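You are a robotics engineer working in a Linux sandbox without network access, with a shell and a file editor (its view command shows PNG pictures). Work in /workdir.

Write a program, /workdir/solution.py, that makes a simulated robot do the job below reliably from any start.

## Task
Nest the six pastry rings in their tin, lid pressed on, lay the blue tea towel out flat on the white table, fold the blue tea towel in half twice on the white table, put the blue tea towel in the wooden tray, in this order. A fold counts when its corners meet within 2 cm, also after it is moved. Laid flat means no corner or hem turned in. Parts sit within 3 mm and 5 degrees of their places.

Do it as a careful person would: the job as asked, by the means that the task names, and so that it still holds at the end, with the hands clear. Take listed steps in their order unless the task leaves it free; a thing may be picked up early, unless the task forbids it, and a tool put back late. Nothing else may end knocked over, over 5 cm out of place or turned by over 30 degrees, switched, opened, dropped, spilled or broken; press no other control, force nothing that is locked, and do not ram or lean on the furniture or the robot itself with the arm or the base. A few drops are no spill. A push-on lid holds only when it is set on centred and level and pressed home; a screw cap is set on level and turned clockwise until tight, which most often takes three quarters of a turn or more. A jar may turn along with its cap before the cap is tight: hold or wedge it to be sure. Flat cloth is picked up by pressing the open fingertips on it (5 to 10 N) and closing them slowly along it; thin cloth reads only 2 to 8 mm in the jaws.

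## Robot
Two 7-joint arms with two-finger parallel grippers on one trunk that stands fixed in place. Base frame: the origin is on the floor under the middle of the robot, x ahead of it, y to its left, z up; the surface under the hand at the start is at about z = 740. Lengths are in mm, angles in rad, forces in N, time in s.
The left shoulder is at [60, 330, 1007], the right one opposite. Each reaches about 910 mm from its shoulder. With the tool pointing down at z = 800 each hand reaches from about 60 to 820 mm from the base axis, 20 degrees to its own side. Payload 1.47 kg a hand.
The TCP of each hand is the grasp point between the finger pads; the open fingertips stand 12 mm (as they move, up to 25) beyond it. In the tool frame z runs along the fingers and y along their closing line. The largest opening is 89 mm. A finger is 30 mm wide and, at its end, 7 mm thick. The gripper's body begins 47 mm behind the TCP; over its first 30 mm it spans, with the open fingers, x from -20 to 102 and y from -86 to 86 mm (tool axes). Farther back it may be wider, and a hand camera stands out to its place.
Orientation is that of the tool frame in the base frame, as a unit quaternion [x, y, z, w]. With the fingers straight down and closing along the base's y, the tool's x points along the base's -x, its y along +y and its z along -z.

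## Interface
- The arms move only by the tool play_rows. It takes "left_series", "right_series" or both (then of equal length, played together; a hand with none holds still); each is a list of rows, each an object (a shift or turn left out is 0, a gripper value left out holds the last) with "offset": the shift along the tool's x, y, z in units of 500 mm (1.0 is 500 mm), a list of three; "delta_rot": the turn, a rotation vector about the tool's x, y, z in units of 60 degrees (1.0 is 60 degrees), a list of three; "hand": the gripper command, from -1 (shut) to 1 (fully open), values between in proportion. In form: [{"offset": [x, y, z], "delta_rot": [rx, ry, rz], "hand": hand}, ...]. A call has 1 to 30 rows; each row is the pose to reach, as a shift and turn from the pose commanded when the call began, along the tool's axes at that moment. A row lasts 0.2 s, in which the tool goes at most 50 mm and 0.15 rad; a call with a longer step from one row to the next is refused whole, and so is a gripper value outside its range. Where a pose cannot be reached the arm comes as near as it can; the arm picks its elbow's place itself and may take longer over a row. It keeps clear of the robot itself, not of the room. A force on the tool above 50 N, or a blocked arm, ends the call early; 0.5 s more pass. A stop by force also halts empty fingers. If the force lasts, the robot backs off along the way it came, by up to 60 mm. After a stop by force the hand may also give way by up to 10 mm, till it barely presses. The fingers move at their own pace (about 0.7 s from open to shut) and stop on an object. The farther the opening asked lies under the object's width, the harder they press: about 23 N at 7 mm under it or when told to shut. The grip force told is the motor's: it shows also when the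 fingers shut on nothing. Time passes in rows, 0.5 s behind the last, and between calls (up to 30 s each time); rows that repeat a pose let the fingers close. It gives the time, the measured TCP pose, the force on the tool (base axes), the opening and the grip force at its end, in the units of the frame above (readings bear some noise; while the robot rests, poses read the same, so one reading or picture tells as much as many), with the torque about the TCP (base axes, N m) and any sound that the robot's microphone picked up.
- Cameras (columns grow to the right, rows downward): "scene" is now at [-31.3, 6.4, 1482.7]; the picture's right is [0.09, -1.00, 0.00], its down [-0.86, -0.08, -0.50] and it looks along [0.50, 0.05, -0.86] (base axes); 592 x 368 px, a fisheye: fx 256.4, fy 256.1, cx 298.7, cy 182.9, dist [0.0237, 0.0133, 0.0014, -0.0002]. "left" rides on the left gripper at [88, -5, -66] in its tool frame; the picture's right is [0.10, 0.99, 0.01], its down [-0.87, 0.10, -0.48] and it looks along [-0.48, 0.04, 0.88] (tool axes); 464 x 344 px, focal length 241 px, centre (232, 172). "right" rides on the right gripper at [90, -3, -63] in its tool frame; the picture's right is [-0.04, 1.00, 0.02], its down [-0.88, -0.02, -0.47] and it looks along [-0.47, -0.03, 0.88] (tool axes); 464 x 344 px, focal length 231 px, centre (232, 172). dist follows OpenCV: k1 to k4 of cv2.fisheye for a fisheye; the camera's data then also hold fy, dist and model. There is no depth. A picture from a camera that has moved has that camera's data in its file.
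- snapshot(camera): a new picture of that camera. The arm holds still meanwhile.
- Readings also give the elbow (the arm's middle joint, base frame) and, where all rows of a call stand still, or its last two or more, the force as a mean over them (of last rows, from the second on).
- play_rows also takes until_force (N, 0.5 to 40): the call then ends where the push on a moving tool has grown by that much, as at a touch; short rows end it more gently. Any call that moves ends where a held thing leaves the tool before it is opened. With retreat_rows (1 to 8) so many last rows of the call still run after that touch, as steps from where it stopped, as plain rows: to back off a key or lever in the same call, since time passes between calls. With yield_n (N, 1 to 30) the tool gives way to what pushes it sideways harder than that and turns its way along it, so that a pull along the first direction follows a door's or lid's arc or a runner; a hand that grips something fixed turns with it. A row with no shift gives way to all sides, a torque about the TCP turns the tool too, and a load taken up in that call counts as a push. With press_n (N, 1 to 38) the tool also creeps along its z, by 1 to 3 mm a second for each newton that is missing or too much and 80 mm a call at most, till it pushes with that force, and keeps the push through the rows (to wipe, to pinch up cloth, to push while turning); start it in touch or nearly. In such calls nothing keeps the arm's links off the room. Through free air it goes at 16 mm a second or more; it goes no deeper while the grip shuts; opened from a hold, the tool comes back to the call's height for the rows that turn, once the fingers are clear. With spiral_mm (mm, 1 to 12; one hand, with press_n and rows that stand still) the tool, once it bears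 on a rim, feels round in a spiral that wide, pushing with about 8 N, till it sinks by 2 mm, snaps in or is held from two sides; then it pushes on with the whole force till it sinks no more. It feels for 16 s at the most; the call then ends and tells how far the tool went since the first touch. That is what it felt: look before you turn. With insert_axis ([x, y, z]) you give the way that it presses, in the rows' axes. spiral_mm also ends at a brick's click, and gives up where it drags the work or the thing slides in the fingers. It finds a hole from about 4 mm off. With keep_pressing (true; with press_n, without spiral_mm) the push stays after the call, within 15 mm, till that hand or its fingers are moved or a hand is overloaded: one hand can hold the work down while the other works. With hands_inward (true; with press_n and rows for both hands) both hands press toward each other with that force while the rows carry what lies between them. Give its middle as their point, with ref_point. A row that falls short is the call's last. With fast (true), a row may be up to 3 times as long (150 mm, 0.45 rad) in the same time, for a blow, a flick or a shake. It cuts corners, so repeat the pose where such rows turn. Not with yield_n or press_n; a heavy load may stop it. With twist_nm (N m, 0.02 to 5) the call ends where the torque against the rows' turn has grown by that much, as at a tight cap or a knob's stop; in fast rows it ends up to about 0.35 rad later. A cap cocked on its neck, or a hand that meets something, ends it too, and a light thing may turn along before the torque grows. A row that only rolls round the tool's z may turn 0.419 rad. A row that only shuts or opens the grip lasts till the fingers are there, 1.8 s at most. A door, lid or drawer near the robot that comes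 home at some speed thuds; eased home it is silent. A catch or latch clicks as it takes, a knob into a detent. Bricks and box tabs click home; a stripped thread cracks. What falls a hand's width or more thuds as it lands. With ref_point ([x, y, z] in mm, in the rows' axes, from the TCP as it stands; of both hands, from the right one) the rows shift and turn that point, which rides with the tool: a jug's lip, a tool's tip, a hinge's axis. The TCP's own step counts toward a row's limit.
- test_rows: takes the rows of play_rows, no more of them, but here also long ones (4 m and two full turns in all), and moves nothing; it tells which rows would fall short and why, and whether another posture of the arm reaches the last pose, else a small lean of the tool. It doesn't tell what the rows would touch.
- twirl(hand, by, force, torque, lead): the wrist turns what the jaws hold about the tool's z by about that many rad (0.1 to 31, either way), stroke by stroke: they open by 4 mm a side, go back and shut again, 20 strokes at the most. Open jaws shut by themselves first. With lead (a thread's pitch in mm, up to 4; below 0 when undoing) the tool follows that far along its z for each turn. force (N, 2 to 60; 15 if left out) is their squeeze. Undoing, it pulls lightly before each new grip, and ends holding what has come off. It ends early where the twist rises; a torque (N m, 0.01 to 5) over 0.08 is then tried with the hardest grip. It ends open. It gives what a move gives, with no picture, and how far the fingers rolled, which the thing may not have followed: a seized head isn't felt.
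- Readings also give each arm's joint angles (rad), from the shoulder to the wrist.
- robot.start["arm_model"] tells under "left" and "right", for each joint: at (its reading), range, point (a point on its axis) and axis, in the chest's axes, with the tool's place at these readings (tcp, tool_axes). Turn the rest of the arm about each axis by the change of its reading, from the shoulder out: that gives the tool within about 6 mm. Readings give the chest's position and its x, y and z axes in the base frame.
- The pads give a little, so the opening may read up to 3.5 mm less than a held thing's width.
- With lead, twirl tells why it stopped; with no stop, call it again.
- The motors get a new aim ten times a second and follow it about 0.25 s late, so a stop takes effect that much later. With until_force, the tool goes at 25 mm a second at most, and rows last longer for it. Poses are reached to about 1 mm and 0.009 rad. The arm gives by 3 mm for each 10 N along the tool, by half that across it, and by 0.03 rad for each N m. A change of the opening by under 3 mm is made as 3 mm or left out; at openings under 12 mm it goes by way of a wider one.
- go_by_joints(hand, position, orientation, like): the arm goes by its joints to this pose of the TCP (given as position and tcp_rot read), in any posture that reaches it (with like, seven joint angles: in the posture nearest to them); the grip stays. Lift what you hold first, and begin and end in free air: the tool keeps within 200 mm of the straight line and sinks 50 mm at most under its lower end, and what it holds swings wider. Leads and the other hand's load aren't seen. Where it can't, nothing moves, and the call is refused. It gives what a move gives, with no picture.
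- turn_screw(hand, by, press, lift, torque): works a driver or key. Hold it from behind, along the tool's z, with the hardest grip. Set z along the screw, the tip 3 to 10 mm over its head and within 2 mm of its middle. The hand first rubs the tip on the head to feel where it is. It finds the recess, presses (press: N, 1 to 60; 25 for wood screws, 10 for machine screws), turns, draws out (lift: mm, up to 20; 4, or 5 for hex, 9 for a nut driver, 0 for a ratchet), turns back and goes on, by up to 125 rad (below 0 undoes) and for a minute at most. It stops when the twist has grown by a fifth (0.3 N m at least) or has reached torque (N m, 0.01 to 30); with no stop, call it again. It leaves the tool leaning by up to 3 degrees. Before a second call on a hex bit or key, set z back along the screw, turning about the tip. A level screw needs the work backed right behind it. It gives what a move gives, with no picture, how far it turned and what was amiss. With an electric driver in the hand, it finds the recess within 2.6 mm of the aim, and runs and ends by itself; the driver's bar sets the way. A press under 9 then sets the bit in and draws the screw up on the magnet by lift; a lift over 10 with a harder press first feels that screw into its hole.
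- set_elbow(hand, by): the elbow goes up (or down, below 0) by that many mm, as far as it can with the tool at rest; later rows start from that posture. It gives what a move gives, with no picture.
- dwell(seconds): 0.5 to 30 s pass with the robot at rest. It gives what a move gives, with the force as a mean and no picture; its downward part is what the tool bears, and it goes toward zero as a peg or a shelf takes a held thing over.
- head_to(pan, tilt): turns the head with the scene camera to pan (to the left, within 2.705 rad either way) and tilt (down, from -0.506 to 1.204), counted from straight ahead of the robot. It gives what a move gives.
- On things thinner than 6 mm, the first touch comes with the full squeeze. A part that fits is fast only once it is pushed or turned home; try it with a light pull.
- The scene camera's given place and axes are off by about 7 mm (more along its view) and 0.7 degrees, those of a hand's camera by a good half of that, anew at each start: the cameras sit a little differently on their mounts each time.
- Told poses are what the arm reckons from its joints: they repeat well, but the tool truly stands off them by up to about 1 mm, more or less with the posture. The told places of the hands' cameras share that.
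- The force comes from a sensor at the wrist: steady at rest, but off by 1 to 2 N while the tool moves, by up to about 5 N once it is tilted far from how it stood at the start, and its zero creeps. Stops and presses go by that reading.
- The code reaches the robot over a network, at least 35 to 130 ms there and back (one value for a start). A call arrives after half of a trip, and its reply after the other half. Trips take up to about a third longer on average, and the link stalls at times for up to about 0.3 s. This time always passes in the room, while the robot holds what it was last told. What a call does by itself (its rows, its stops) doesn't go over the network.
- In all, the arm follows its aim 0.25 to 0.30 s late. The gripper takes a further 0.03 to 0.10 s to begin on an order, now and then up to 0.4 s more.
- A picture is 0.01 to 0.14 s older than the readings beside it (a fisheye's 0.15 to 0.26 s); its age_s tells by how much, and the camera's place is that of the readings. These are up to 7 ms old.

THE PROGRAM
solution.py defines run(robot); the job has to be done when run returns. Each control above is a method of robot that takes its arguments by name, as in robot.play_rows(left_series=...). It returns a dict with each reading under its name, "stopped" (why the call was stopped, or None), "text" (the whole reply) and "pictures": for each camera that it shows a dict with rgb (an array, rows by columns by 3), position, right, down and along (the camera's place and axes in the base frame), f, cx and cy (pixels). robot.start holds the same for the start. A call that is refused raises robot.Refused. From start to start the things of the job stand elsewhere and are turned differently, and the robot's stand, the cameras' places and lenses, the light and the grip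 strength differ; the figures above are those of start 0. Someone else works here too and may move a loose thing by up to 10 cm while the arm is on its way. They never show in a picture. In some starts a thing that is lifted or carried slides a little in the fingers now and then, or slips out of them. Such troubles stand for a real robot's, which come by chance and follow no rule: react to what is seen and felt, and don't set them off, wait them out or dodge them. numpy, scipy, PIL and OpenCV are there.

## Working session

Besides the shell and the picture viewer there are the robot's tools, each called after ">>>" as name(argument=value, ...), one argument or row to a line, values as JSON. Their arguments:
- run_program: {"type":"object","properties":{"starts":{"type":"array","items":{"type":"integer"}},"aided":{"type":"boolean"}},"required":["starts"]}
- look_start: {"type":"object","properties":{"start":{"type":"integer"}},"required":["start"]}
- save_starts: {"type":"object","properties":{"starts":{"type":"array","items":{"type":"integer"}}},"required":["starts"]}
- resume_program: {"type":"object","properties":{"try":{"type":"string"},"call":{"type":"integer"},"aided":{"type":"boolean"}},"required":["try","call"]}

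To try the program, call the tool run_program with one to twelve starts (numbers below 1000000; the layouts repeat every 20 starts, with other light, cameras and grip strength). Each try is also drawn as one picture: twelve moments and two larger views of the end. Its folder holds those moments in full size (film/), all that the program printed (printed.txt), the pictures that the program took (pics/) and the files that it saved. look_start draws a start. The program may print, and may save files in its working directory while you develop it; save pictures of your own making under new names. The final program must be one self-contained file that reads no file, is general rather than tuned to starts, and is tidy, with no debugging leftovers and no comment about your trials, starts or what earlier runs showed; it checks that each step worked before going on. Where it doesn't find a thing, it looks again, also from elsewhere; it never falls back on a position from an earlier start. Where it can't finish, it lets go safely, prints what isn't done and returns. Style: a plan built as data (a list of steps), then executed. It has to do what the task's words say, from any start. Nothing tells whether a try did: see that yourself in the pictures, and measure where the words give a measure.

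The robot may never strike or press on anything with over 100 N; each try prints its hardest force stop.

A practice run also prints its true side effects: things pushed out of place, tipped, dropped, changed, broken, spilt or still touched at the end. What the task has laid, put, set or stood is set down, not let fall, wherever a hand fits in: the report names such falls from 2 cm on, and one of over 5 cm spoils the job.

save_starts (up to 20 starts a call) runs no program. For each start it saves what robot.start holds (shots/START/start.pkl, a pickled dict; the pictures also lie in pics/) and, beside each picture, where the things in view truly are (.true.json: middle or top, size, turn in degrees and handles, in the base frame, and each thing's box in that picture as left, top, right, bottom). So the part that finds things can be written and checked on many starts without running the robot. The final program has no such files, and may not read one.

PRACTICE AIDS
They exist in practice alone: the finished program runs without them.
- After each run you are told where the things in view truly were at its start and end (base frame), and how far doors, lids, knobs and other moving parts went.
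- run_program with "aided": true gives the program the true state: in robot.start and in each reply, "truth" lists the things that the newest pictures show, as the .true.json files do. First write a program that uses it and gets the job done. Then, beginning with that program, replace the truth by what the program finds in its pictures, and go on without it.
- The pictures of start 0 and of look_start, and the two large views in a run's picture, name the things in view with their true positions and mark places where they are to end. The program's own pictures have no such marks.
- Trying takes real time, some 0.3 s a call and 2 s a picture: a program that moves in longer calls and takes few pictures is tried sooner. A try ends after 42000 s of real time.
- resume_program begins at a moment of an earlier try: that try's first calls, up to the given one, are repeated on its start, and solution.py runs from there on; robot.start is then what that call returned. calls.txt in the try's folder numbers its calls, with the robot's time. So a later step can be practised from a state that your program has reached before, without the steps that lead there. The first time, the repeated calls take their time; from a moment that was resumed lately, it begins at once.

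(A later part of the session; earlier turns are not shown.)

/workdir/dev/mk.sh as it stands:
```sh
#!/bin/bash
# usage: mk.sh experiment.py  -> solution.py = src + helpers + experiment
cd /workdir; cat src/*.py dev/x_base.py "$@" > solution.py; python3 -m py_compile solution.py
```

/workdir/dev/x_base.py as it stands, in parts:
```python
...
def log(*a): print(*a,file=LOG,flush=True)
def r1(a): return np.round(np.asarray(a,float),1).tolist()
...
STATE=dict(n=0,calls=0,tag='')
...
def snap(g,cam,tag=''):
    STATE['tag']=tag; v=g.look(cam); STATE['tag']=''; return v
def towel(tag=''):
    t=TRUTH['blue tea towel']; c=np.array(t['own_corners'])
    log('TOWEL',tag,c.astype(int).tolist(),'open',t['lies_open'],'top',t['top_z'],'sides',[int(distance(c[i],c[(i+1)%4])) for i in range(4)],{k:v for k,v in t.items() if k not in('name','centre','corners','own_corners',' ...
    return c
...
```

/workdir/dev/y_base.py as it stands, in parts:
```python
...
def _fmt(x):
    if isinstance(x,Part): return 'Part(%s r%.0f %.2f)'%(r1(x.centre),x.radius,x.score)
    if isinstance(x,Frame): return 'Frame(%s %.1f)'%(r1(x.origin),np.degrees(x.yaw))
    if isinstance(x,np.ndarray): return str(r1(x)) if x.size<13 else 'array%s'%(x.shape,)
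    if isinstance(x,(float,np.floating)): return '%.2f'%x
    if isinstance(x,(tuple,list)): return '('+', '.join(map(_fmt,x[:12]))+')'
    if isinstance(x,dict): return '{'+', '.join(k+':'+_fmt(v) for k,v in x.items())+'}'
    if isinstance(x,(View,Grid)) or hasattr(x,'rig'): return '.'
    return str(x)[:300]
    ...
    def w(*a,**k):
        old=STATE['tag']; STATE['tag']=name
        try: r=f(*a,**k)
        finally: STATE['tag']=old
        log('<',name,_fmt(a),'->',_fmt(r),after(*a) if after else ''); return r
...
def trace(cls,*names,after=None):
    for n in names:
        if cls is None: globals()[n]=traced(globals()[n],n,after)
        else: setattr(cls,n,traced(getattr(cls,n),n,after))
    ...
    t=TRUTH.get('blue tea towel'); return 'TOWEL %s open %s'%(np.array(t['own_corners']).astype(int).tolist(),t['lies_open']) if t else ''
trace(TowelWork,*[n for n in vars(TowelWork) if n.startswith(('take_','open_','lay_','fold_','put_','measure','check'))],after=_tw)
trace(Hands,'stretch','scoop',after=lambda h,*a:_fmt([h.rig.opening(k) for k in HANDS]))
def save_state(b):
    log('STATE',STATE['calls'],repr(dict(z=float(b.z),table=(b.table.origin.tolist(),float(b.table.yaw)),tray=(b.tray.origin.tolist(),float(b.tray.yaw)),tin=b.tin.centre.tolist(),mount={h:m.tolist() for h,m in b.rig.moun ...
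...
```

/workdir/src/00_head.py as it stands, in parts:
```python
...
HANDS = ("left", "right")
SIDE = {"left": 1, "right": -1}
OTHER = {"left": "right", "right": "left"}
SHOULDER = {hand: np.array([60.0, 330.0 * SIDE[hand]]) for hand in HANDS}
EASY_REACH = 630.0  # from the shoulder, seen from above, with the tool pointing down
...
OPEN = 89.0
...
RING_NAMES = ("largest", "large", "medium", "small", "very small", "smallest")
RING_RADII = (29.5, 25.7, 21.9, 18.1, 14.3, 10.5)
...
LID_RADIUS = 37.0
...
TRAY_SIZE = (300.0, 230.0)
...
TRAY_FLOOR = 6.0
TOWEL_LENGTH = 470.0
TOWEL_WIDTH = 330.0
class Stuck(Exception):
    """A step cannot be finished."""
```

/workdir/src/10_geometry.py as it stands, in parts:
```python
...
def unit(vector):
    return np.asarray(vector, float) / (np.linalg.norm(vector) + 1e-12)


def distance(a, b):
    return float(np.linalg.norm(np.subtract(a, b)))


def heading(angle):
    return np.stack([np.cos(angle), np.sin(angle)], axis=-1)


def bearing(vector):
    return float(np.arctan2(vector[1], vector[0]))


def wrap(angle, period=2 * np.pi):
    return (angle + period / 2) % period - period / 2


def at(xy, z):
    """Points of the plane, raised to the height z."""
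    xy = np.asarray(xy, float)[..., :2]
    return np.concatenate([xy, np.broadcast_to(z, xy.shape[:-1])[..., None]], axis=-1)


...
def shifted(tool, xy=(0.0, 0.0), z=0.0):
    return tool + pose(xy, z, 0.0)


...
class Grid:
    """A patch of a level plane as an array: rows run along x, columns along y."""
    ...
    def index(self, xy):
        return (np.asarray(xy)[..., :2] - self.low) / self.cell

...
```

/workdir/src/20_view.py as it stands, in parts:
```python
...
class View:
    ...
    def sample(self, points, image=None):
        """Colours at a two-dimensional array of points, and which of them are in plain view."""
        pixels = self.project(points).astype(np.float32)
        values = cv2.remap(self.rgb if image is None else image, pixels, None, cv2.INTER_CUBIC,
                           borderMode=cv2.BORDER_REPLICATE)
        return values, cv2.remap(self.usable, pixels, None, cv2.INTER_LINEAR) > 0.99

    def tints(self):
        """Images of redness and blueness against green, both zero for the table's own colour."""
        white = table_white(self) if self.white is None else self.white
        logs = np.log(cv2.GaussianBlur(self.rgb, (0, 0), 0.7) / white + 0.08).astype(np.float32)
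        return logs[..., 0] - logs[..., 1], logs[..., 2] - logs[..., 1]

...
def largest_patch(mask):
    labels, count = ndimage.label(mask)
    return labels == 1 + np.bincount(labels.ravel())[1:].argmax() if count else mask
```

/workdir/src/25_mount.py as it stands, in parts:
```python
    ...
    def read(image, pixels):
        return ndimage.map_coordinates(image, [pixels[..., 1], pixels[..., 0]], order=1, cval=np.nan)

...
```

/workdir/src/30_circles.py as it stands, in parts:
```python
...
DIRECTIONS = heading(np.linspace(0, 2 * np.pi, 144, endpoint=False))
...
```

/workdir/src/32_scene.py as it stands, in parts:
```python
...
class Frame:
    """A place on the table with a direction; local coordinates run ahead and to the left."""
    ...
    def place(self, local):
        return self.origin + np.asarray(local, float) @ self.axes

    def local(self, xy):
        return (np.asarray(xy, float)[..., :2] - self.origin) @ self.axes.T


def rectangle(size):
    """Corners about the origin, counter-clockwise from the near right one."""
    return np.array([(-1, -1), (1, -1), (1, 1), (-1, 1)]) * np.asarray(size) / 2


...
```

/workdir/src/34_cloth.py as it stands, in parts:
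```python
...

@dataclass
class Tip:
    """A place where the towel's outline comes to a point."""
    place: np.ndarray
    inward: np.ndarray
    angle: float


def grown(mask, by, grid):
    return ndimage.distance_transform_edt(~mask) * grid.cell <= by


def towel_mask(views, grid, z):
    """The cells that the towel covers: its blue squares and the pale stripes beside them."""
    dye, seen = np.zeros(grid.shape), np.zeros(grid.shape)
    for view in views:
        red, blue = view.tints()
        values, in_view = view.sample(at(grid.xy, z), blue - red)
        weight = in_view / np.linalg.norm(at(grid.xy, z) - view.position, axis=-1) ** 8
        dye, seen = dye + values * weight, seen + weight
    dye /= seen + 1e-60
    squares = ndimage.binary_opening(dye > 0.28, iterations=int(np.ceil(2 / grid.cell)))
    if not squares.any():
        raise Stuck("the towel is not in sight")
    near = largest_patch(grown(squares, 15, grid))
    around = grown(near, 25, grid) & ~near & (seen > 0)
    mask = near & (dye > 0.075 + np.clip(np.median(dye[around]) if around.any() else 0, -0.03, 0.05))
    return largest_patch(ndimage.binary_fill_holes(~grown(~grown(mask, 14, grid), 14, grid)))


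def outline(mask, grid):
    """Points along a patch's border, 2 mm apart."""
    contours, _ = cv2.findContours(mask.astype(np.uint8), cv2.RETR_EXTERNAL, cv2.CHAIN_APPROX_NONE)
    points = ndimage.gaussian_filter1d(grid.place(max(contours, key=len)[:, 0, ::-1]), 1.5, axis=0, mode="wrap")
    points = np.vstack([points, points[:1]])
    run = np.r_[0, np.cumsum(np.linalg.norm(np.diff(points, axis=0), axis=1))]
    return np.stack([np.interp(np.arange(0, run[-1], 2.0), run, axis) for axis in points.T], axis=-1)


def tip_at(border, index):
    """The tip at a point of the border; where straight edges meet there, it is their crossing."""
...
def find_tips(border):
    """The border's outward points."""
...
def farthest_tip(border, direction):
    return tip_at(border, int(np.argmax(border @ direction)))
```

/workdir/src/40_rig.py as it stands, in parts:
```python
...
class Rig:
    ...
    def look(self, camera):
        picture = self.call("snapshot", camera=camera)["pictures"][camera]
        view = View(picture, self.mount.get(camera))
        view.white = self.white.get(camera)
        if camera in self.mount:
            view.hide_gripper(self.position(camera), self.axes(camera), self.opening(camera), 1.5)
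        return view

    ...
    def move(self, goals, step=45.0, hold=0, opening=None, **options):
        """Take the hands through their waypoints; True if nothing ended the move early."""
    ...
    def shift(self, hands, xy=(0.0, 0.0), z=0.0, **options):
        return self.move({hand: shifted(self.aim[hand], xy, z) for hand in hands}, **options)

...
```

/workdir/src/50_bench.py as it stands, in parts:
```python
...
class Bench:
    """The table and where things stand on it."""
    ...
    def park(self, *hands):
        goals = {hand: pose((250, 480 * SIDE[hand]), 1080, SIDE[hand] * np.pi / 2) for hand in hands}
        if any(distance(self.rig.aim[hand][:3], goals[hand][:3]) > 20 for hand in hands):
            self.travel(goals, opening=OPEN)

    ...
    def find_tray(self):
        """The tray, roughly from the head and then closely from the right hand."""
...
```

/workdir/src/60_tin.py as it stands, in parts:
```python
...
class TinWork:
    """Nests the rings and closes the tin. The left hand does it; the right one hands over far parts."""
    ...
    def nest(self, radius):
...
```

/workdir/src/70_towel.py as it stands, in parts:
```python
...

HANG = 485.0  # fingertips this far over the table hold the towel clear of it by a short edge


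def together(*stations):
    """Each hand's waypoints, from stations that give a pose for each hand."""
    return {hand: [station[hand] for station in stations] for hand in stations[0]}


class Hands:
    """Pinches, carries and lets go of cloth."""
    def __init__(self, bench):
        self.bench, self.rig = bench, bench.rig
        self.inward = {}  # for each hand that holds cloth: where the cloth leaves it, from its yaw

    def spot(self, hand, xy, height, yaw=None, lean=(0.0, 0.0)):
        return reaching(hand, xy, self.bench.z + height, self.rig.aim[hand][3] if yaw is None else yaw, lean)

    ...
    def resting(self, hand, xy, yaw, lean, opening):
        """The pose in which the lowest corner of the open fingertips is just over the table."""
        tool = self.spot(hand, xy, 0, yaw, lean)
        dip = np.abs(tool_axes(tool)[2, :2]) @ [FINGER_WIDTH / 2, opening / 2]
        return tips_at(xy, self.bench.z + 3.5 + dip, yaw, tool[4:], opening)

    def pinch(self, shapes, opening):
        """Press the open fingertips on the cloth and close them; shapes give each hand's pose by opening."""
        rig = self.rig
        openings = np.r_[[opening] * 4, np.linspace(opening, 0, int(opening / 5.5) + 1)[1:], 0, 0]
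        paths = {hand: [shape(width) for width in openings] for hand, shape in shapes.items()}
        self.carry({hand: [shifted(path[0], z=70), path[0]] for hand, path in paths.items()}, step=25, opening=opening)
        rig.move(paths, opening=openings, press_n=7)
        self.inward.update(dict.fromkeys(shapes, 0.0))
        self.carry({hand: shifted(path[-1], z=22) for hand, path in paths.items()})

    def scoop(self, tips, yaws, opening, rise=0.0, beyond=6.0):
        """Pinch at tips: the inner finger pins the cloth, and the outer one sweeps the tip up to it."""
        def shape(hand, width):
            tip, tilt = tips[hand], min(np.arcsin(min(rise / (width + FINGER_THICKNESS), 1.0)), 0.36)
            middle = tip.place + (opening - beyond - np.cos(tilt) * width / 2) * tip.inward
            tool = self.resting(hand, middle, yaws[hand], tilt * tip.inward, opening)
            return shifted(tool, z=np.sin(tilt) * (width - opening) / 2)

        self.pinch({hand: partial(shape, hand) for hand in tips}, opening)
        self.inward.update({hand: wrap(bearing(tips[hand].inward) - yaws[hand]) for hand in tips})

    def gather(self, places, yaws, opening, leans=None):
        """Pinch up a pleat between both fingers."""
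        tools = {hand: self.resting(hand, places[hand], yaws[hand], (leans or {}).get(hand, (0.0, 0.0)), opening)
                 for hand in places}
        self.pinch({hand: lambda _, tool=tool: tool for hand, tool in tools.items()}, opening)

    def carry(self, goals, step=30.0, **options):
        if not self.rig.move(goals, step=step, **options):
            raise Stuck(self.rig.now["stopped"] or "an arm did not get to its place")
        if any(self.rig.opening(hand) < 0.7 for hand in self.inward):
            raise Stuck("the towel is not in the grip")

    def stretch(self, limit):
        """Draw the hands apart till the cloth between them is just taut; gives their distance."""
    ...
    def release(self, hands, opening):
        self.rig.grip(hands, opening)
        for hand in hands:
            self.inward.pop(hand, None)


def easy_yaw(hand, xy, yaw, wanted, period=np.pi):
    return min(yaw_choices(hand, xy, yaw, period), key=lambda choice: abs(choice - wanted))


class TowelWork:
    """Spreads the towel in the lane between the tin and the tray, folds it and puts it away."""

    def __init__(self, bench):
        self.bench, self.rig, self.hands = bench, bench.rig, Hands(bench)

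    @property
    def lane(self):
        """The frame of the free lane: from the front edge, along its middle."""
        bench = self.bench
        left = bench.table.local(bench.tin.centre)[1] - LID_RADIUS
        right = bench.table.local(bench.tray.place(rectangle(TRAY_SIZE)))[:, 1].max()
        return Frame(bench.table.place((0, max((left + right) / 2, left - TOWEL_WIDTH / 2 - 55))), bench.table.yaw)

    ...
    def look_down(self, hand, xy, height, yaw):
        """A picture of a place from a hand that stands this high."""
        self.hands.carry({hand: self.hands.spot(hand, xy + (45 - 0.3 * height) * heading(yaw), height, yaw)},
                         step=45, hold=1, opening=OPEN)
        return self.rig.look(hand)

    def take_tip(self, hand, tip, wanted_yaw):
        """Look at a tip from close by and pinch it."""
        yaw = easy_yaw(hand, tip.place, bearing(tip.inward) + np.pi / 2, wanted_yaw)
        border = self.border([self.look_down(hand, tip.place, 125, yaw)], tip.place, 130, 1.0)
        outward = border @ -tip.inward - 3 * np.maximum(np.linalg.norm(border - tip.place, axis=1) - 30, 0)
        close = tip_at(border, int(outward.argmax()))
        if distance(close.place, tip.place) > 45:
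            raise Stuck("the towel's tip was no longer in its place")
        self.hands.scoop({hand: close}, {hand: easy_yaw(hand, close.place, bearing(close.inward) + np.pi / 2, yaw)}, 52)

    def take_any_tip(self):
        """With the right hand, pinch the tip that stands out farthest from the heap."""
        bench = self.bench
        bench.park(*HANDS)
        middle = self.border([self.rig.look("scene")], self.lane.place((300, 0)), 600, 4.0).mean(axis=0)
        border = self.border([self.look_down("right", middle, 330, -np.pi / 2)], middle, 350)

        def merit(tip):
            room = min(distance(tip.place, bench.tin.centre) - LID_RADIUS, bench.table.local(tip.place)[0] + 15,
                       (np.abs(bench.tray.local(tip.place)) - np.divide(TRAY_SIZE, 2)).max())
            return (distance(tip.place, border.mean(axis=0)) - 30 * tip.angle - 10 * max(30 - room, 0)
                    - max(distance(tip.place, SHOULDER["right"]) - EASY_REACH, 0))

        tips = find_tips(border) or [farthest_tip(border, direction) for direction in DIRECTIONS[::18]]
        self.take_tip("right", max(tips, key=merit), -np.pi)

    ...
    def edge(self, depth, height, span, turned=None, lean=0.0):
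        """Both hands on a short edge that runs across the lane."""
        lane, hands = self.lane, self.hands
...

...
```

```bash
cd /workdir && python3 - <<'E'
s=open('src/34_cloth.py').read()
a=s.index('def towel_mask'); b=s.index('def outline')
s=s[:a]+'''def dye_map(views, points):
    """How blue these points look in the nearest pictures, and which of them any picture shows."""
    dye, seen = 0.0, 0.0
    for view in views:
        red, blue = view.tints()
        values, in_view = view.sample(points, (blue - red) * (blue > -0.12))
        weight = in_view / np.linalg.norm(points - view.position, axis=-1) ** 8
        dye, seen = dye + values * weight, seen + weight
    return dye / (seen + 1e-60), seen > 0


def blue_squares(dye, grid):
    """The largest group of the towel's squares."""
    squares = dye > max(0.3, 0.55 * np.percentile(dye, 99.8))
    squares = ndimage.binary_opening(squares, iterations=int(np.ceil(1.4 / grid.cell)))
    return squares & largest_patch(grown(squares, 15, grid))


def towel_mask(views, grid, z, table):
    """The cells of the table that the towel covers: its blue squares and the pale stripes beside them."""
    dye, seen = dye_map(views, at(grid.xy, z))
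    seen &= table.local(grid.xy)[..., 0] > 0
    squares = blue_squares(dye * seen, grid)
    if squares.sum() * grid.cell ** 2 < 600:
        raise Stuck("the towel is not in sight")
    near = grown(squares, 16, grid) & seen
    around = grown(near, 25, grid) & ~near & seen
    mask = near & (dye > 0.075 + np.clip(np.median(dye[around]) if around.any() else 0, -0.03, 0.05))
    return largest_patch(ndimage.binary_fill_holes(~grown(~grown(mask, 14, grid), 14, grid)))


'''+s[b:]
s+='''def fit_sheet(border, yaw):
    """The four straight sides that fit a border, as seen looking along this yaw."""
    turned = yaw + wrap(np.radians(cv2.minAreaRect(border.astype(np.float32))[2]) - yaw, np.pi / 2)
    normals, offsets = [], []
    for outward in turned + np.pi / 2 * np.arange(-2, 2):
        side = Frame(np.zeros(2), outward)
        out, along = side.local(border).T
        fitted = chosen = (out > out.max() - 45) & (np.abs(along - along.mean()) < 0.44 * np.ptp(along))
        if chosen.sum() < 10:
            raise Stuck("the towel does not have four sides")
        for _ in range(4):
            slope, offset = np.polyfit(along[fitted], out[fitted], 1)
            off = np.abs(out - slope * along - offset)
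            fitted = chosen & (off <= np.percentile(off[chosen], 75))
        normals.append(side.place((1.0, -slope)))
        offsets.append(offset)
    corners = np.array([np.linalg.solve([normals[i], normals[i - 3]], [offsets[i], offsets[i - 3]]) for i in range(4)])
    off = np.abs(border @ np.transpose(normals) - offsets).min(axis=1)
    blunt = np.linalg.norm(border - corners[:, None], axis=-1).min(axis=1)
    return Sheet(corners, float(max(off.max(), blunt.max())))


'''
s=s.replace('''def grown(''','''@dataclass
class Sheet:
    """A four-sided outline: its corners, counter-clockwise from the near right one, and its deepest flaw."""
    corners: np.ndarray
    flaw: float

    def measures(self, length, width, slack):
        """Whether it is a clean rectangle of this length ahead and this width across."""
        sides = np.linalg.norm(self.corners - np.roll(self.corners, -1, axis=0), axis=1)
        return self.flaw < slack and np.abs(sides - [length, width] * 2).max() < slack


def grown(''',1)
open('src/34_cloth.py','w').write(s)

s=open('src/70_towel.py').read()
a=s.index('def easy_yaw')
h=s[:a]
h=h.replace("self.inward = {}  # for each hand that holds cloth: where the cloth leaves it, from its yaw","self.holding = set()")
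h=h.replace("self.inward.update(dict.fromkeys(shapes, 0.0))","self.holding |= set(shapes)")
h=h.replace("        self.inward.update({hand: wrap(bearing(tips[hand].inward) - yaws[hand]) for hand in tips})\n","")
h=h.replace("< 0.7 for hand in self.inward","< EMPTY for hand in self.holding")
h=h.replace("""        for hand in hands:
            self.inward.pop(hand, None)
""","""        self.holding -= set(hands)
""")
h=h.replace('''    def gather(self, places, yaws, opening, leans=None):
        """Pinch up a pleat between both fingers."""
        tools = {hand: self.resting(hand, places[hand], yaws[hand], (leans or {}).get(hand, (0.0, 0.0)), opening)
                 for hand in places}
''','''    def gather(self, grips, opening):
        """Pinch up a pleat between both fingers; grips give each hand's place, yaw and lean."""
        tools = {hand: self.resting(hand, *grip, opening) for hand, grip in grips.items()}
''')
h=h.replace("by a short edge\n","by a short edge\nEMPTY = 0.7  # shut jaws that read less than this hold no cloth\nTWO_LAYERS = 3.8\n",1)
open('src/70_hands.py','w').write(h+s[a:s.index('class TowelWork')])
E
rm src/70_towel.py
cat > src/72_towel.py <<'E'
class TowelWork:
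    """Spreads the towel in the lane between the tin and the tray, folds it and puts it away."""

    def __init__(self, bench):
        self.bench, self.rig, self.hands = bench, bench.rig, Hands(bench)

    @property
    def lane(self):
        """The frame of the free lane: from the front edge, along its middle."""
        bench = self.bench
        left = bench.table.local(bench.tin.centre)[1] - LID_RADIUS
        right = bench.table.local(bench.tray.place(rectangle(TRAY_SIZE)))[:, 1].max()
        return Frame(bench.table.place((0, max((left + right) / 2, left - TOWEL_WIDTH / 2 - 55))), bench.table.yaw)

    def abreast(self, depth, height, span, turns=(1, 1), lean=0.0, swing=0.0, tilt=0.0):
        """Both hands side by side over the lane.

        turns: each wrist's outward turn, in right angles. lean: the fingers point ahead by this much.
        swing: the pair is turned about its middle. tilt: the left fingers point toward the right ones.
        """
        line = Frame(self.lane.place((depth, 0)), self.lane.yaw + swing)
        return {hand: self.hands.spot(hand, line.place((0, SIDE[hand] * span / 2)), height,
                                      line.yaw + SIDE[hand] * turned * np.pi / 2, (lean, -inward) @ line.axes)
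                for hand, turned, inward in zip(HANDS, turns, (tilt, 0.0))}

    # Looking

    def border(self, views, centre, half, cell=1.5, height=3.0):
        grid = Grid.around(centre, half, cell)
        return outline(towel_mask(views, grid, self.bench.z + height, self.bench.table), grid)

    def look_down(self, hand, xy, height, yaw):
        """A picture of a place from a hand that stands this high."""
        self.hands.carry({hand: self.hands.spot(hand, xy + (45 - 0.3 * height) * heading(yaw), height, yaw)},
                         step=45, hold=1, opening=OPEN)
        return self.rig.look(hand)

    def survey(self, depth, height):
        """The towel's border, seen from both hands over the lane."""
        self.hands.carry(self.abreast(depth, height, 290), step=45, hold=1, opening=OPEN)
        return self.border([self.rig.look(hand) for hand in HANDS], self.lane.place((depth, 0)), 380)

    def sheet(self, folds):
        """The towel's outline, which has to be that of so many folds."""
        depth, height, length, width = SHAPES[folds]
        sheet = fit_sheet(self.survey(depth, height), self.lane.yaw)
        if not sheet.measures(length, width, 14):
            raise Stuck("the towel does not lie " + ("squarely folded" if folds else "flat"))
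        return sheet

    # Finding a short edge

    def take_tip(self, hand, tip, wanted_yaw):
        """Look at a tip from close by and pinch it."""
        yaw = easy_yaw(hand, tip.place, bearing(tip.inward) + np.pi / 2, wanted_yaw)
        border = self.border([self.look_down(hand, tip.place, 125, yaw)], tip.place, 130, 1.0)
        outward = border @ -tip.inward - 3 * np.maximum(np.linalg.norm(border - tip.place, axis=1) - 30, 0)
        close = tip_at(border, int(outward.argmax()))
        if distance(close.place, tip.place) > 55:
            raise Stuck("the towel's tip was no longer in its place")
        self.hands.scoop({hand: close}, {hand: easy_yaw(hand, close.place, bearing(close.inward) + np.pi / 2, yaw)}, 52)

    def take_any_tip(self):
        """With the right hand, pinch the tip that stands out farthest from the heap."""
        bench = self.bench
        bench.park(*HANDS)
        middle = self.border([self.rig.look("scene")], self.lane.place((300, 0)), 600, 4.0).mean(axis=0)
        border = self.border([self.look_down("right", middle + (0, -90), 330, -np.pi / 2)], middle, 380)

        def merit(tip):
            room = min(distance(tip.place, bench.tin.centre) - LID_RADIUS, bench.table.local(tip.place)[0] + 5,
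                       (np.abs(bench.tray.local(tip.place)) - np.divide(TRAY_SIZE, 2)).max())
            return (distance(tip.place, border.mean(axis=0)) - 30 * abs(tip.angle - np.pi / 2) - 10 * max(30 - room, 0)
                    - max(distance(tip.place, SHOULDER["right"]) - EASY_REACH, 0))

        tips = find_tips(border) + [farthest_tip(border, direction) for direction in DIRECTIONS[::9]]
        self.take_tip("right", max(tips, key=merit), -np.pi)

    def hanging_length(self, hand):
        """How far the towel hangs down from the other hand, seen from the side."""
        top = self.hands.tips(OTHER[hand])
        yaw = self.lane.yaw + SIDE[hand] * 1.5 * np.pi
        self.hands.carry({hand: self.hands.spot(hand, top[:2] - 250 * heading(yaw), 240, yaw, 0.55 * heading(yaw))},
                         step=45, hold=2, opening=OPEN)
        grid = Grid((-160, 280), (160, 600), 3.0)
        dye, _ = dye_map([self.rig.look(hand)], top + grid.xy @ [at(self.lane.axes[0], 0), (0, 0, -1)])
        return grid.xy[blue_squares(dye, grid), 1].max(initial=300)

    def take_lowest_corner(self, hand):
        """Let the towel hang from the other hand, draw its lowest corner out over the table and pinch it."""
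        hands, lane, other, side = self.hands, self.lane, OTHER[hand], SIDE[hand]

        def held(across, height):
            return hands.spot(other, lane.place((140, side * across)), height)

        self.bench.park(hand)
        hands.carry({other: [shifted(self.rig.aim[other], z=100), held(100, 600)]})
        length = min(self.hanging_length(hand), 560)
        hands.carry({other: [held(140, length + 40), held(0, length - 40), held(-230, length - 215)]}, step=25)
        view = self.look_down(hand, lane.place((140, side * 90)), 250, self.rig.aim[hand][3])
        tip = farthest_tip(self.border([view], lane.place((140, side * 60)), 250), side * lane.axes[1])
        if side * lane.local(tip.place)[1] < -30:
            raise Stuck("the towel's lowest corner did not come to lie on the table")
        self.take_tip(hand, tip, side * np.pi)

    def lay_loose_corners(self, hand):
        """Stretch the towel between the hands, trail its loose corners over the table and free this hand."""
        hands, lane = self.hands, self.lane

        def ridge(depth, height, span):
            return {each: hands.spot(each, lane.place((depth, SIDE[each] * span / 2 - 40)), height) for each in HANDS}

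        hands.carry(ridge(60, 330, hands.span()))
        span = hands.stretch(600) - 10
        hands.carry(together(ridge(20, 330, span), ridge(120, 255, span), ridge(340, 115, span)), step=25)
        hands.carry({hand: hands.spot(hand, lane.place((350, SIDE[hand] * (span / 2 - 90) - 30)), 45)})
        hands.release([hand], 50)
        self.rig.shift([hand], z=150)

    def take_next_corner(self, hand):
        """Pinch the loose corner that shares a short edge with the other hand's; False if none shows."""
        lane, held = self.lane, self.hands.tips(OTHER[hand])
        view = self.look_down(hand, lane.place((140, SIDE[hand] * 40 - 20)), 260, lane.yaw + SIDE[hand] * np.pi)

        def misfit(tip):
            return abs(distance(at(tip.place, self.bench.z), held) - 250) + 100 * abs(tip.angle - np.pi / 2)

        tips = [tip for tip in find_tips(self.border([view], lane.place((140, 0)), 300))
                if lane.local(tip.place)[0] < 270 and misfit(tip) < 75]
        if tips:
            self.take_tip(hand, min(tips, key=misfit), SIDE[hand] * np.pi / 2)
        return bool(tips)

    def take_corners(self, border, end):
        """Pinch both corners of the towel's far (1) or near (-1) end; False unless they lie open."""
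        tips = {hand: farthest_tip(border, (end, SIDE[hand]) @ self.lane.axes) for hand in HANDS}
        if (abs(distance(tips["left"].place, tips["right"].place) - TOWEL_WIDTH + 12) > 24
                or any(abs(tip.angle - np.pi / 2) > 0.4 or self.lane.local(tip.place)[0] < 8 for tip in tips.values())):
            return False
        self.hands.scoop(tips, {hand: easy_yaw(hand, tip.place, bearing(tip.inward) + np.pi / 2, SIDE[hand] * np.pi / 2)
                                for hand, tip in tips.items()}, 42)
        return True

    def hang(self, turns):
        """Raise the towel by two corners and draw them apart; gives the span at which to carry it."""
        self.hands.carry(together(self.abreast(220, 200, 265, turns), self.abreast(180, HANG, 265, turns)))
        span = self.hands.stretch(TOWEL_WIDTH + 15)
        return span - 6

    def open_out(self):
        """Get hold of a short edge and trail the other one flat over the table."""
        hands, turns = self.hands, (1, 1)
        if not self.lies_open():
            self.take_any_tip()
            for hand in HANDS * 2:
                self.take_lowest_corner(hand)
                self.lay_loose_corners(OTHER[hand])
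                if self.take_next_corner(OTHER[hand]):
                    break
            else:
                raise Stuck("no short edge of the towel was found")
            turns = (2 + SIDE[hand], 2 - SIDE[hand])
        span = self.hang(turns)
        hands.carry(together(*[self.abreast(depth, height, span, turns) for depth, height in
                               ((490, 475), (240, 360), (-50, 200), (110, 120), (110, 30))]))
        hands.release(HANDS, 50)
        self.rig.shift(HANDS, z=110)

    def lies_open(self):
        return False

    # Laying out, folding and putting away

    def lay_flat(self):
        """Take the towel up by its far corners and draw it flat over the table's front edge."""
        hands = self.hands
        if not self.take_corners(self.survey(220, 200), 1):
            raise Stuck("the towel's far corners do not lie open")
        span = self.hang((1, 1))
        hands.carry(together(*[self.abreast(depth, height, span, (turned, turned), lean) for depth, height, turned, lean in (
            (-45, HANG, 1, 0), (-45, 420, 1, 0), (60, 370, 1, 0), (250, 180, 1, 0), (420, 50, 1.3, 0), (490, 16, 1.5, 0.4))]))
        hands.release(HANDS, 30)
        self.rig.shift(HANDS, z=30, opening=60)
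        self.rig.shift(HANDS, z=60)

    def fold(self, folds):
        """Lift the towel by the line of the next crease and draw both halves over the front edge together."""
        hands, lane = self.hands, self.lane
        corners = np.roll(self.sheet(folds).corners, -folds, axis=0)
        left, right = corners[2:].mean(axis=0), corners[:2].mean(axis=0)
        drop = distance(corners[0], corners[1]) / 2
        turns, tilt, insets = ((1, 3), 0.4, (23, 13)) if folds else ((1, 1), 0.0, (16, 16))
        swing = wrap(bearing(left - right) - np.pi / 2 - lane.yaw)
        axes, depth = Frame(left, lane.yaw + swing).axes, lane.local(corners)[:, 0].mean()
        hands.carry(together(*[self.abreast(depth, 150, 290, turns, swing=part * swing) for part in (0.5, 1)]), step=45)
        hands.gather({hand: (end + (-3, -SIDE[hand] * inset) @ axes, lane.yaw + swing + SIDE[hand] * turned * np.pi / 2,
                             -inward * axes[1])
                      for hand, end, inset, turned, inward in zip(HANDS, (left, right), insets, turns, (tilt, 0))}, 46)
        if folds and min(map(self.rig.opening, HANDS)) < TWO_LAYERS:
            raise Stuck("the grip did not take both layers")
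        held = partial(self.abreast, span=hands.span() - 2, turns=turns, tilt=tilt)
        end = drop + 75
        hands.carry({hand: hands.spot(hand, hands.tips(hand), drop + 25, lean=self.rig.aim[hand][4:]) for hand in HANDS})
        hands.carry(together(*[held(depth, drop + 25, swing=part * swing) for part in (0.8, 0.6, 0.4, 0.2, 0)],
                             held(-45, drop + 25), held(-45, drop - 50), held(40, drop - 75), held(end - 110, 55, lean=-0.2),
                             held(end - 30, 25, lean=-0.5), held(end, 12 + 15 * tilt, lean=-0.5)), step=25)
        hands.release(HANDS, 26)
        hands.carry(together(held(end + 22, 52, lean=-0.5), held(end, 130)))

    def put_away(self):
        """Take the folded towel by its four loose corners and trail it into the tray."""
        bench, hands = self.bench, self.hands
        bench.find_tray()
        corners = self.sheet(2).corners
        bench.park("left")
        tip = Tip(corners[3], unit(unit(corners[0] - corners[3]) + unit(corners[2] - corners[3])), np.pi / 2)
        yaw = easy_yaw("right", tip.place, bearing(tip.inward) + np.pi / 2, -0.75 * np.pi)
        hands.scoop({"right": tip}, {"right": yaw}, 70, rise=7)
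        target = bench.tray.place((TOWEL_LENGTH / 4, TOWEL_WIDTH / 4))
        inward = unit(bench.tray.origin - target)
        yaw += wrap(bearing(inward) - bearing(corners[1] - corners[3]))

        def over(back, height, lean=0.0):
            return hands.spot("right", target + (60 + back) * inward, TRAY_FLOOR + height, yaw, lean * inward)

        hands.carry({"right": [hands.spot("right", corners.mean(axis=0), 290), over(235, 285)]})
        hands.carry({"right": [over(235, 225), over(195, 180), over(90, 70), over(25, 32), over(0, 16, -0.6)]}, step=20)
        hands.release(["right"], 30)
        hands.carry({"right": over(0, 45, -0.6)}, opening=80)
        hands.carry({"right": over(0, 110, -0.3)})

    def check_put_away(self):
        tray = self.bench.tray
        view = self.look_down("right", tray.place((-20, -60)), 220, tray.yaw - np.pi / 2)
        sheet = fit_sheet(self.border([view], tray.origin, 260, height=TRAY_FLOOR + 6), tray.yaw)
        inside = (np.abs(tray.local(sheet.corners)) < np.divide(TRAY_SIZE, 2)).all()
        if not (inside and sheet.measures(TOWEL_LENGTH / 2, TOWEL_WIDTH / 2, 30)):
            raise Stuck("the towel does not lie folded in the tray")

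    def let_go(self):
        """Bring what the hands still hold of the towel down in the lane, and clear them."""
        hands, lane = self.hands, self.lane
        for depth, height in ((120, 420), (380, 30)):
            if hands.holding:
                middle = np.mean([hands.tips(hand)[:2] for hand in hands.holding], axis=0)
                self.rig.move({hand: hands.spot(hand, hands.tips(hand)[:2] - middle + lane.place((depth, 0)), height)
                               for hand in hands.holding}, step=30)


E
python3 - <<'E'
s=open('/workdir/src/70_hands.py').read()
s=s.replace("TWO_LAYERS = 3.8\n","""TWO_LAYERS = 3.8
# By the number of folds: the depth and height from which the towel is looked at, its length along the lane and its width.
SHAPES = ((270, 260, TOWEL_LENGTH, TOWEL_WIDTH), (190, 170, TOWEL_LENGTH / 2, TOWEL_WIDTH),
          (160, 150, TOWEL_WIDTH / 2, TOWEL_LENGTH / 2))
""")
open('/workdir/src/70_hands.py','w').write(s)
s=open('/workdir/src/72_towel.py').read()
s=s.replace('''        self.hands.carry(together(self.abreast(220, 200, 265, turns), self.abreast(180, HANG, 265, turns)))
        span = self.hands.stretch(TOWEL_WIDTH + 15)
        return span - 6
''','''        span = 262 if turns == (1, 1) else 225
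        self.hands.carry(together(self.abreast(220, 200, span, turns), self.abreast(180, HANG, span, turns)))
        return max(self.hands.stretch(TOWEL_WIDTH + 15) - 6, span)
''')
open('/workdir/src/72_towel.py','w').write(s)
s=open('/workdir/dev/y_base.py').read()
s=s.replace("('take_','open_','lay_','fold_','put_','measure','check')","('take_','open_','lay_','fold','put_','check','hang','sheet')")
s=s.replace("    if isinstance(x,Frame)","    if isinstance(x,Tip): return 'Tip(%s to%.0f a%.2f)'%(r1(x.place),np.degrees(bearing(x.inward)),x.angle)\n    if isinstance(x,Sheet): return 'Sheet(%s sides%s flaw%.1f)'%(x.corners.astype(int).tolist(),np.linalg.norm(x.corners-np.roll(x.corners,-1,0),axis=1).astype(int).tolist(),x.flaw)\n    if isinstance(x,Frame)",1)
s=s.replace("trace(Hands,'stretch','scoop'","trace(None,'fit_sheet',after=_tw)\ntrace(Hands,'stretch','gather','scoop'")
open('/workdir/dev/y_base.py','w').write(s)
E
cat > dev/y2.py <<'E'
def run(robot):
    b=Bench(robot); t=TinWork(b); w=TowelWork(b)
    for name,f in [('explore',b.explore)]+[(n,lambda r=r:t.nest(r)) for n,r in zip(RING_NAMES,RING_RADII)]+[('lid',t.close)]:
        for k in range(4):
            try: log('STEP',name); f(); break
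            except Stuck as e: log('STUCK',e); print('STUCK',name,e); t.tin=None
        else: return
    b.park(*HANDS); save_state(b)
    try:
        for n,f in enumerate((w.open_out,w.lay_flat,lambda:w.fold(0),lambda:w.fold(1),w.put_away,w.check_put_away)):
            f(); snap(b.rig,'scene','after%d'%n); towel('after%d call %d'%(n,STATE['calls']))
    except Stuck as e: log('STUCK',e); print('STUCK',e); snap(b.rig,'scene','stuck'); towel('stuck')
E
cat > dev/lg.sh <<'E'
#!/bin/bash
for d in "$@"; do echo == $d; sed -n '/^STATE/,$p' $d/log.txt | grep -v -E "^  #|^STATE|^< (take_tip|take_any|take_low|take_cor|open|lay|fold|sheet|put|check|hang )" | sed -E 's/\(\., //; s/ -> None//; s/ +/ /g; s/, /,/g; s/ \{\}$//; /^< (hanging|take_next)/s/TOWEL.*//; s/\(array\([0-9,]*\),[-0-9.]*\) -> //' | cut -c1-230; done
E
bash dev/mk.sh dev/y_base.py dev/y2.py
```

```text
(no output)
```

>>> run_program(
  starts=[2,10,12,18],
  aided=true,
)

```text
start 2: the program ran to its end; ended at 325 s after 206 calls; force stops 0; side effects: none; picture: runs/033_start2/film.png
truly, at the start (base frame, mm): smallest pastry ring middle [448.0, 145.0, 750.0], turned 32.0 degrees; very small pastry ring middle [362.0, 80.0, 750.0], turned -54.0 degrees; small pastry ring middle [351.0, 17.0, 750.0], turned -42.0 degrees; medium pastry ring middle [334.0, -154.0, 750.0], turned 77.0 degrees; large pastry ring middle [360.0, -87.0, 750.0], turned 108.0 degrees; largest pastry ring middle [409.0, -224.0, 750.0], turned -96.0 degrees; tin lid middle [411.0, 302.0, 749.0], turned 25.0 degrees; blue tea towel middle [603.0, -53.0, 762.0], its own corners [[682.0, 31.0, 740.0], [683.0, -52.0, 749.0], [509.0, -133.0, 736.0], [683.0, -56.0, 748.0]], 16% lying open; white table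 top [669.0, 292.0, 735.0], turned -94.0 degrees; linen tray top [473.0, -400.0, 741.0], turned -89.0 degrees; ring tin middle [570.0, 203.0, 754.0], turned -154.0 degrees; green t-shirt middle [574.0, 480.0, 763.0], its own corners (two of the hem, then the upper outer ends) [[621.0, 418.0, 737.0], [536.0, 462.0, 736.0], [642.0, 534.0, 736.0], [622.0, 493.0, 771.0]], the middle of its top edge [612.0, 502.0, 764.0], 22% lying open; wooden tray middle [473.0, -400.0, 750.0], turned -89.0 degrees
truly, at the end (base frame, mm): tin lid middle [574.0, 203.0, 779.0], turned 25.0 degrees; blue tea towel middle [427.0, -32.0, 739.0], its own corners [[396.0, 123.0, 745.0], [369.0, -170.0, 739.0], [568.0, -205.0, 736.0], [507.0, 61.0, 737.0]], 51% lying open; white table top [669.0, 292.0, 735.0], turned -94.0 degrees; linen tray top [473.0, -400.0, 741.0], turned -89.0 degrees; ring tin middle [574.0, 203.0, 754.0], turned -153.0 degrees; wooden tray middle [473.0, -400.0, 750.0], turned -89.0 degrees; green t-shirt middle [574.0, 480.0, 763.0], its own corners (two of the hem, then the upper outer ends) [[621.0, 418.0, 737.0], [536.0, 462.0, 736.0], [642.0, 534.0, 736.0], [622.0, 493.0, 771.0]], the middle of its top edge [612.0, 502.0, 764.0], 22% lying open
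STUCK largest a part did not arrive in the grip
STUCK the towel's far corners do not lie open

start 10: the program ran to its end; ended at 379 s after 222 calls; force stops 0; side effects: none; picture: runs/033_start10/film.png
truly, at the start (base frame, mm): smallest pastry ring middle [294.0, -119.0, 754.0], turned -157.0 degrees; very small pastry ring middle [364.0, -86.0, 754.0], turned 152.0 degrees; small pastry ring middle [524.0, 116.0, 754.0], turned -133.0 degrees; medium pastry ring middle [355.0, -296.0, 754.0], turned -104.0 degrees; large pastry ring middle [273.0, -365.0, 754.0], turned -139.0 degrees; largest pastry ring middle [357.0, -389.0, 754.0], turned -74.0 degrees; tin lid middle [416.0, 15.0, 753.0], turned 115.0 degrees; blue tea towel middle [555.0, -281.0, 761.0], its own corners [[648.0, -175.0, 740.0], [645.0, -254.0, 767.0], [447.0, -386.0, 742.0], [611.0, -255.0, 777.0]], 19% lying open; white table top [651.0, 106.0, 739.0], turned -97.0 degrees; linen tray top [411.0, -588.0, 745.0], turned -100.0 degrees; ring tin middle [551.0, 29.0, 758.0], turned -68.0 degrees; green t-shirt middle [564.0, 298.0, 767.0], its own corners (two of the hem, then the upper outer ends) [[608.0, 234.0, 740.0], [525.0, 282.0, 740.0], [635.0, 349.0, 740.0], [613.0, 309.0, 775.0]], the middle of its top edge [604.0, 319.0, 768.0], 22% lying open
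truly, at the end (base frame, mm): tin lid middle [556.0, 29.0, 783.0], turned 115.0 degrees; blue tea towel middle [382.0, -215.0, 742.0], its own corners [[366.0, -46.0, 744.0], [358.0, -365.0, 743.0], [518.0, -400.0, 741.0], [549.0, -68.0, 740.0]], 56% lying open; white table top [651.0, 106.0, 739.0], turned -97.0 degrees; linen tray top [411.0, -588.0, 745.0], turned -100.0 degrees; ring tin middle [556.0, 29.0, 758.0], turned -68.0 degrees; wooden tray middle [411.0, -588.0, 754.0], turned -100.0 degrees; green t-shirt middle [564.0, 298.0, 767.0], its own corners (two of the hem, then the upper outer ends) [[608.0, 234.0, 740.0], [525.0, 282.0, 740.0], [635.0, 349.0, 740.0], [613.0, 309.0, 775.0]], the middle of its top edge [604.0, 319.0, 768.0], 22% lying open
STUCK the towel's far corners do not lie open

start 12: the program ran to its end; ended at 383 s after 228 calls; force stops 0; side effects: none; picture: runs/033_start12/film.png
truly, at the start (base frame, mm): smallest pastry ring middle [496.0, 101.0, 761.0], turned 93.0 degrees; very small pastry ring middle [382.0, -237.0, 761.0], turned -166.0 degrees; small pastry ring middle [597.0, 5.0, 761.0], turned 66.0 degrees; medium pastry ring middle [436.0, 31.0, 761.0], turned -80.0 degrees; large pastry ring middle [455.0, -59.0, 761.0], turned -5.0 degrees; largest pastry ring middle [370.0, -331.0, 761.0], turned -97.0 degrees; tin lid middle [509.0, 193.0, 760.0], turned -103.0 degrees; blue tea towel middle [641.0, -216.0, 768.0], its own corners [[739.0, -103.0, 767.0], [744.0, -202.0, 747.0], [547.0, -325.0, 747.0], [575.0, -144.0, 773.0]], 23% lying open; white table top [728.0, 169.0, 746.0], turned -95.0 degrees; linen tray top [590.0, -509.0, 752.0], turned -100.0 degrees; ring tin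 middle [611.0, 84.0, 765.0], turned -134.0 degrees; green t-shirt middle [635.0, 359.0, 774.0], its own corners (two of the hem, then the upper outer ends) [[681.0, 296.0, 748.0], [597.0, 341.0, 747.0], [704.0, 411.0, 747.0], [683.0, 371.0, 782.0]], the middle of its top edge [674.0, 380.0, 775.0], 22% lying open; wooden tray middle [590.0, -509.0, 761.0], turned -100.0 degrees
truly, at the end (base frame, mm): tin lid middle [614.0, 85.0, 790.0], turned -103.0 degrees; blue tea towel middle [471.0, -163.0, 754.0], its own corners [[431.0, -55.0, 748.0], [379.0, -238.0, 758.0], [611.0, -337.0, 747.0], [619.0, -154.0, 758.0]], 40% lying open; white table top [728.0, 169.0, 746.0], turned -95.0 degrees; linen tray top [590.0, -509.0, 752.0], turned -100.0 degrees; ring tin middle [614.0, 85.0, 765.0], turned -134.0 degrees; wooden tray middle [590.0, -509.0, 761.0], turned -100.0 degrees; green t-shirt middle [635.0, 359.0, 774.0], its own corners (two of the hem, then the upper outer ends) [[681.0, 296.0, 748.0], [597.0, 341.0, 747.0], [704.0, 411.0, 747.0], [683.0, 371.0, 782.0]], the middle of its top edge [674.0, 380.0, 775.0], 22% lying open
STUCK largest a part was not in the grip
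STUCK the towel's far corners do not lie open

start 18: the program ran to its end; ended at 364 s after 294 calls; force stops 0; side effects: none; picture: runs/033_start18/film.png
truly, at the start (base frame, mm): smallest pastry ring middle [310.0, -44.0, 751.0], turned -99.0 degrees; very small pastry ring middle [329.0, 131.0, 751.0], turned 17.0 degrees; small pastry ring middle [437.0, 146.0, 751.0], turned 47.0 degrees; medium pastry ring middle [330.0, -190.0, 751.0], turned 147.0 degrees; large pastry ring middle [439.0, 352.0, 751.0], turned 87.0 degrees; largest pastry ring middle [398.0, -156.0, 751.0], turned -87.0 degrees; tin lid middle [359.0, 225.0, 750.0], turned -43.0 degrees; blue tea towel middle [511.0, 3.0, 760.0], its own corners [[584.0, 110.0, 737.0], [604.0, 17.0, 737.0], [400.0, -78.0, 737.0], [583.0, 41.0, 769.0]], 18% lying open; white table top [577.0, 393.0, 736.0], turned -85.0 degrees; linen tray top [497.0, -326.0, 742.0], turned -84.0 degrees; green t-shirt middle [452.0, 563.0, 764.0], its own corners (two of the hem, then the upper outer ends) [[509.0, 510.0, 738.0], [417.0, 539.0, 737.0], [510.0, 628.0, 737.0], [497.0, 584.0, 772.0]], the middle of its top edge [486.0, 591.0, 765.0], 22% lying open; ring tin middle [480.0, 278.0, 755.0], turned -102.0 degrees; wooden tray middle [497.0, -326.0, 751.0], turned -84.0 degrees
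truly, at the end (base frame, mm): smallest pastry ring middle [310.0, -44.0, 751.0], turned -99.0 degrees; very small pastry ring middle [329.0, 131.0, 751.0], turned 17.0 degrees; small pastry ring middle [437.0, 146.0, 751.0], turned 47.0 degrees; medium pastry ring middle [330.0, -190.0, 751.0], turned 147.0 degrees; large pastry ring middle [439.0, 352.0, 751.0], turned 87.0 degrees; largest pastry ring middle [481.0, 276.0, 755.0], turned -148.0 degrees; blue tea towel middle [511.0, 3.0, 760.0], its own corners [[584.0, 110.0, 737.0], [604.0, 17.0, 737.0], [400.0, -78.0, 737.0], [583.0, 41.0, 769.0]], 18% lying open; white table top [577.0, 393.0, 736.0], turned -85.0 degrees; linen tray top [497.0, -326.0, 742.0], turned -84.0 degrees; ring tin middle [480.0, 278.0, 755.0], turned -102.0 degrees; green t-shirt middle [452.0, 563.0, 764.0], its own corners (two of the hem, then the upper outer ends) [[509.0, 510.0, 738.0], [417.0, 539.0, 737.0], [510.0, 628.0, 737.0], [497.0, 584.0, 772.0]], the middle of its top edge [486.0, 591.0, 765.0], 22% lying open; wooden tray middle [497.0, -326.0, 751.0], turned -84.0 degrees
STUCK largest the ring does not stand in the tin
STUCK largest a part was not found
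STUCK largest a part was not found
STUCK largest a part was not found
```

```bash
cd /workdir; bash dev/lg.sh runs/033*
```

```text
== runs/033_start10
< scoop {right:Tip([507.8,-405.6] to99 a1.82)},{right:-2.99},52) (88.90,6.80)
< hanging_length left) -> 448.00 
< scoop {left:Tip([387.9,-122.9] to-104 a1.36)},{left:2.90},52) (2.20,6.80)
< stretch 600) -> 424.74 (2.20,6.80)
< scoop {right:Tip([392.3,-163.2] to-17 a1.56)},{right:-1.86},52) (2.20,2.50)
< take_next_corner right) -> True 
< stretch 345.00) -> 280.94 (2.20,2.50)
TOWEL after0 call 218 [[366,-46,744],[358,-365,743],[518,-400,741],[549,-68,740]] open 0.56 top 772.0 sides [319,163,333,184]
STUCK the towel's far corners do not lie open
TOWEL stuck [[366,-46,744],[358,-365,743],[518,-400,741],[549,-68,740]] open 0.56 top 772.0 sides [319,163,333,184]
== runs/033_start12
< scoop {right:Tip([521.5,-350.8] to53 a1.42)},{right:-3.79},52) (88.80,2.30)
< hanging_length left) -> 505.00 
< scoop {left:Tip([494.5,-68.5] to-74 a0.89)},{left:3.42},52) (3.30,2.30)
< stretch 600) -> 460.24 (3.30,2.30)
 ! clearance 7 slack 124
 ! clearance 12 slack 119
 ! clearance 9 slack 109
 ! clearance 9 slack 108
< scoop {right:Tip([559.6,-46.3] to-24 a1.54)},{right:-1.98},52) (3.30,2.60)
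< take_next_corner right) -> True 
 ! clearance -7 slack 5
< stretch 345.00) -> 219.80 (3.30,2.60)
 ! clearance 52 slack -12
TOWEL after0 call 224 [[431,-55,748],[379,-238,758],[611,-337,747],[619,-154,758]] open 0.4 top 787.0 sides [190,252,183,212]
STUCK the towel's far corners do not lie open
TOWEL stuck [[431,-55,748],[379,-238,758],[611,-337,747],[619,-154,758]] open 0.4 top 787.0 sides [190,252,183,212]
== runs/033_start18
== runs/033_start2
< scoop {right:Tip([552.6,-177.3] to93 a1.55)},{right:-3.10},52) (88.70,10.10)
< hanging_length left) -> 481.00 
< scoop {left:Tip([404.3,8.2] to-83 a0.99)},{left:3.26},52) (2.90,4.00)
< stretch 600) -> 428.79 (2.90,4.00)
< scoop {right:Tip([442.4,49.3] to-16 a1.59)},{right:-1.85},52) (2.90,2.90)
< take_next_corner right) -> True 
< stretch 345.00) -> 254.25 (2.90,2.90)
TOWEL after0 call 202 [[396,123,745],[369,-170,739],[568,-205,736],[507,61,737]] open 0.51 top 769.0 sides [294,202,272,127]
STUCK the towel's far corners do not lie open
TOWEL stuck [[396,123,745],[369,-170,739],[568,-205,736],[507,61,737]] open 0.51 top 769.0 sides [294,202,272,127]
```

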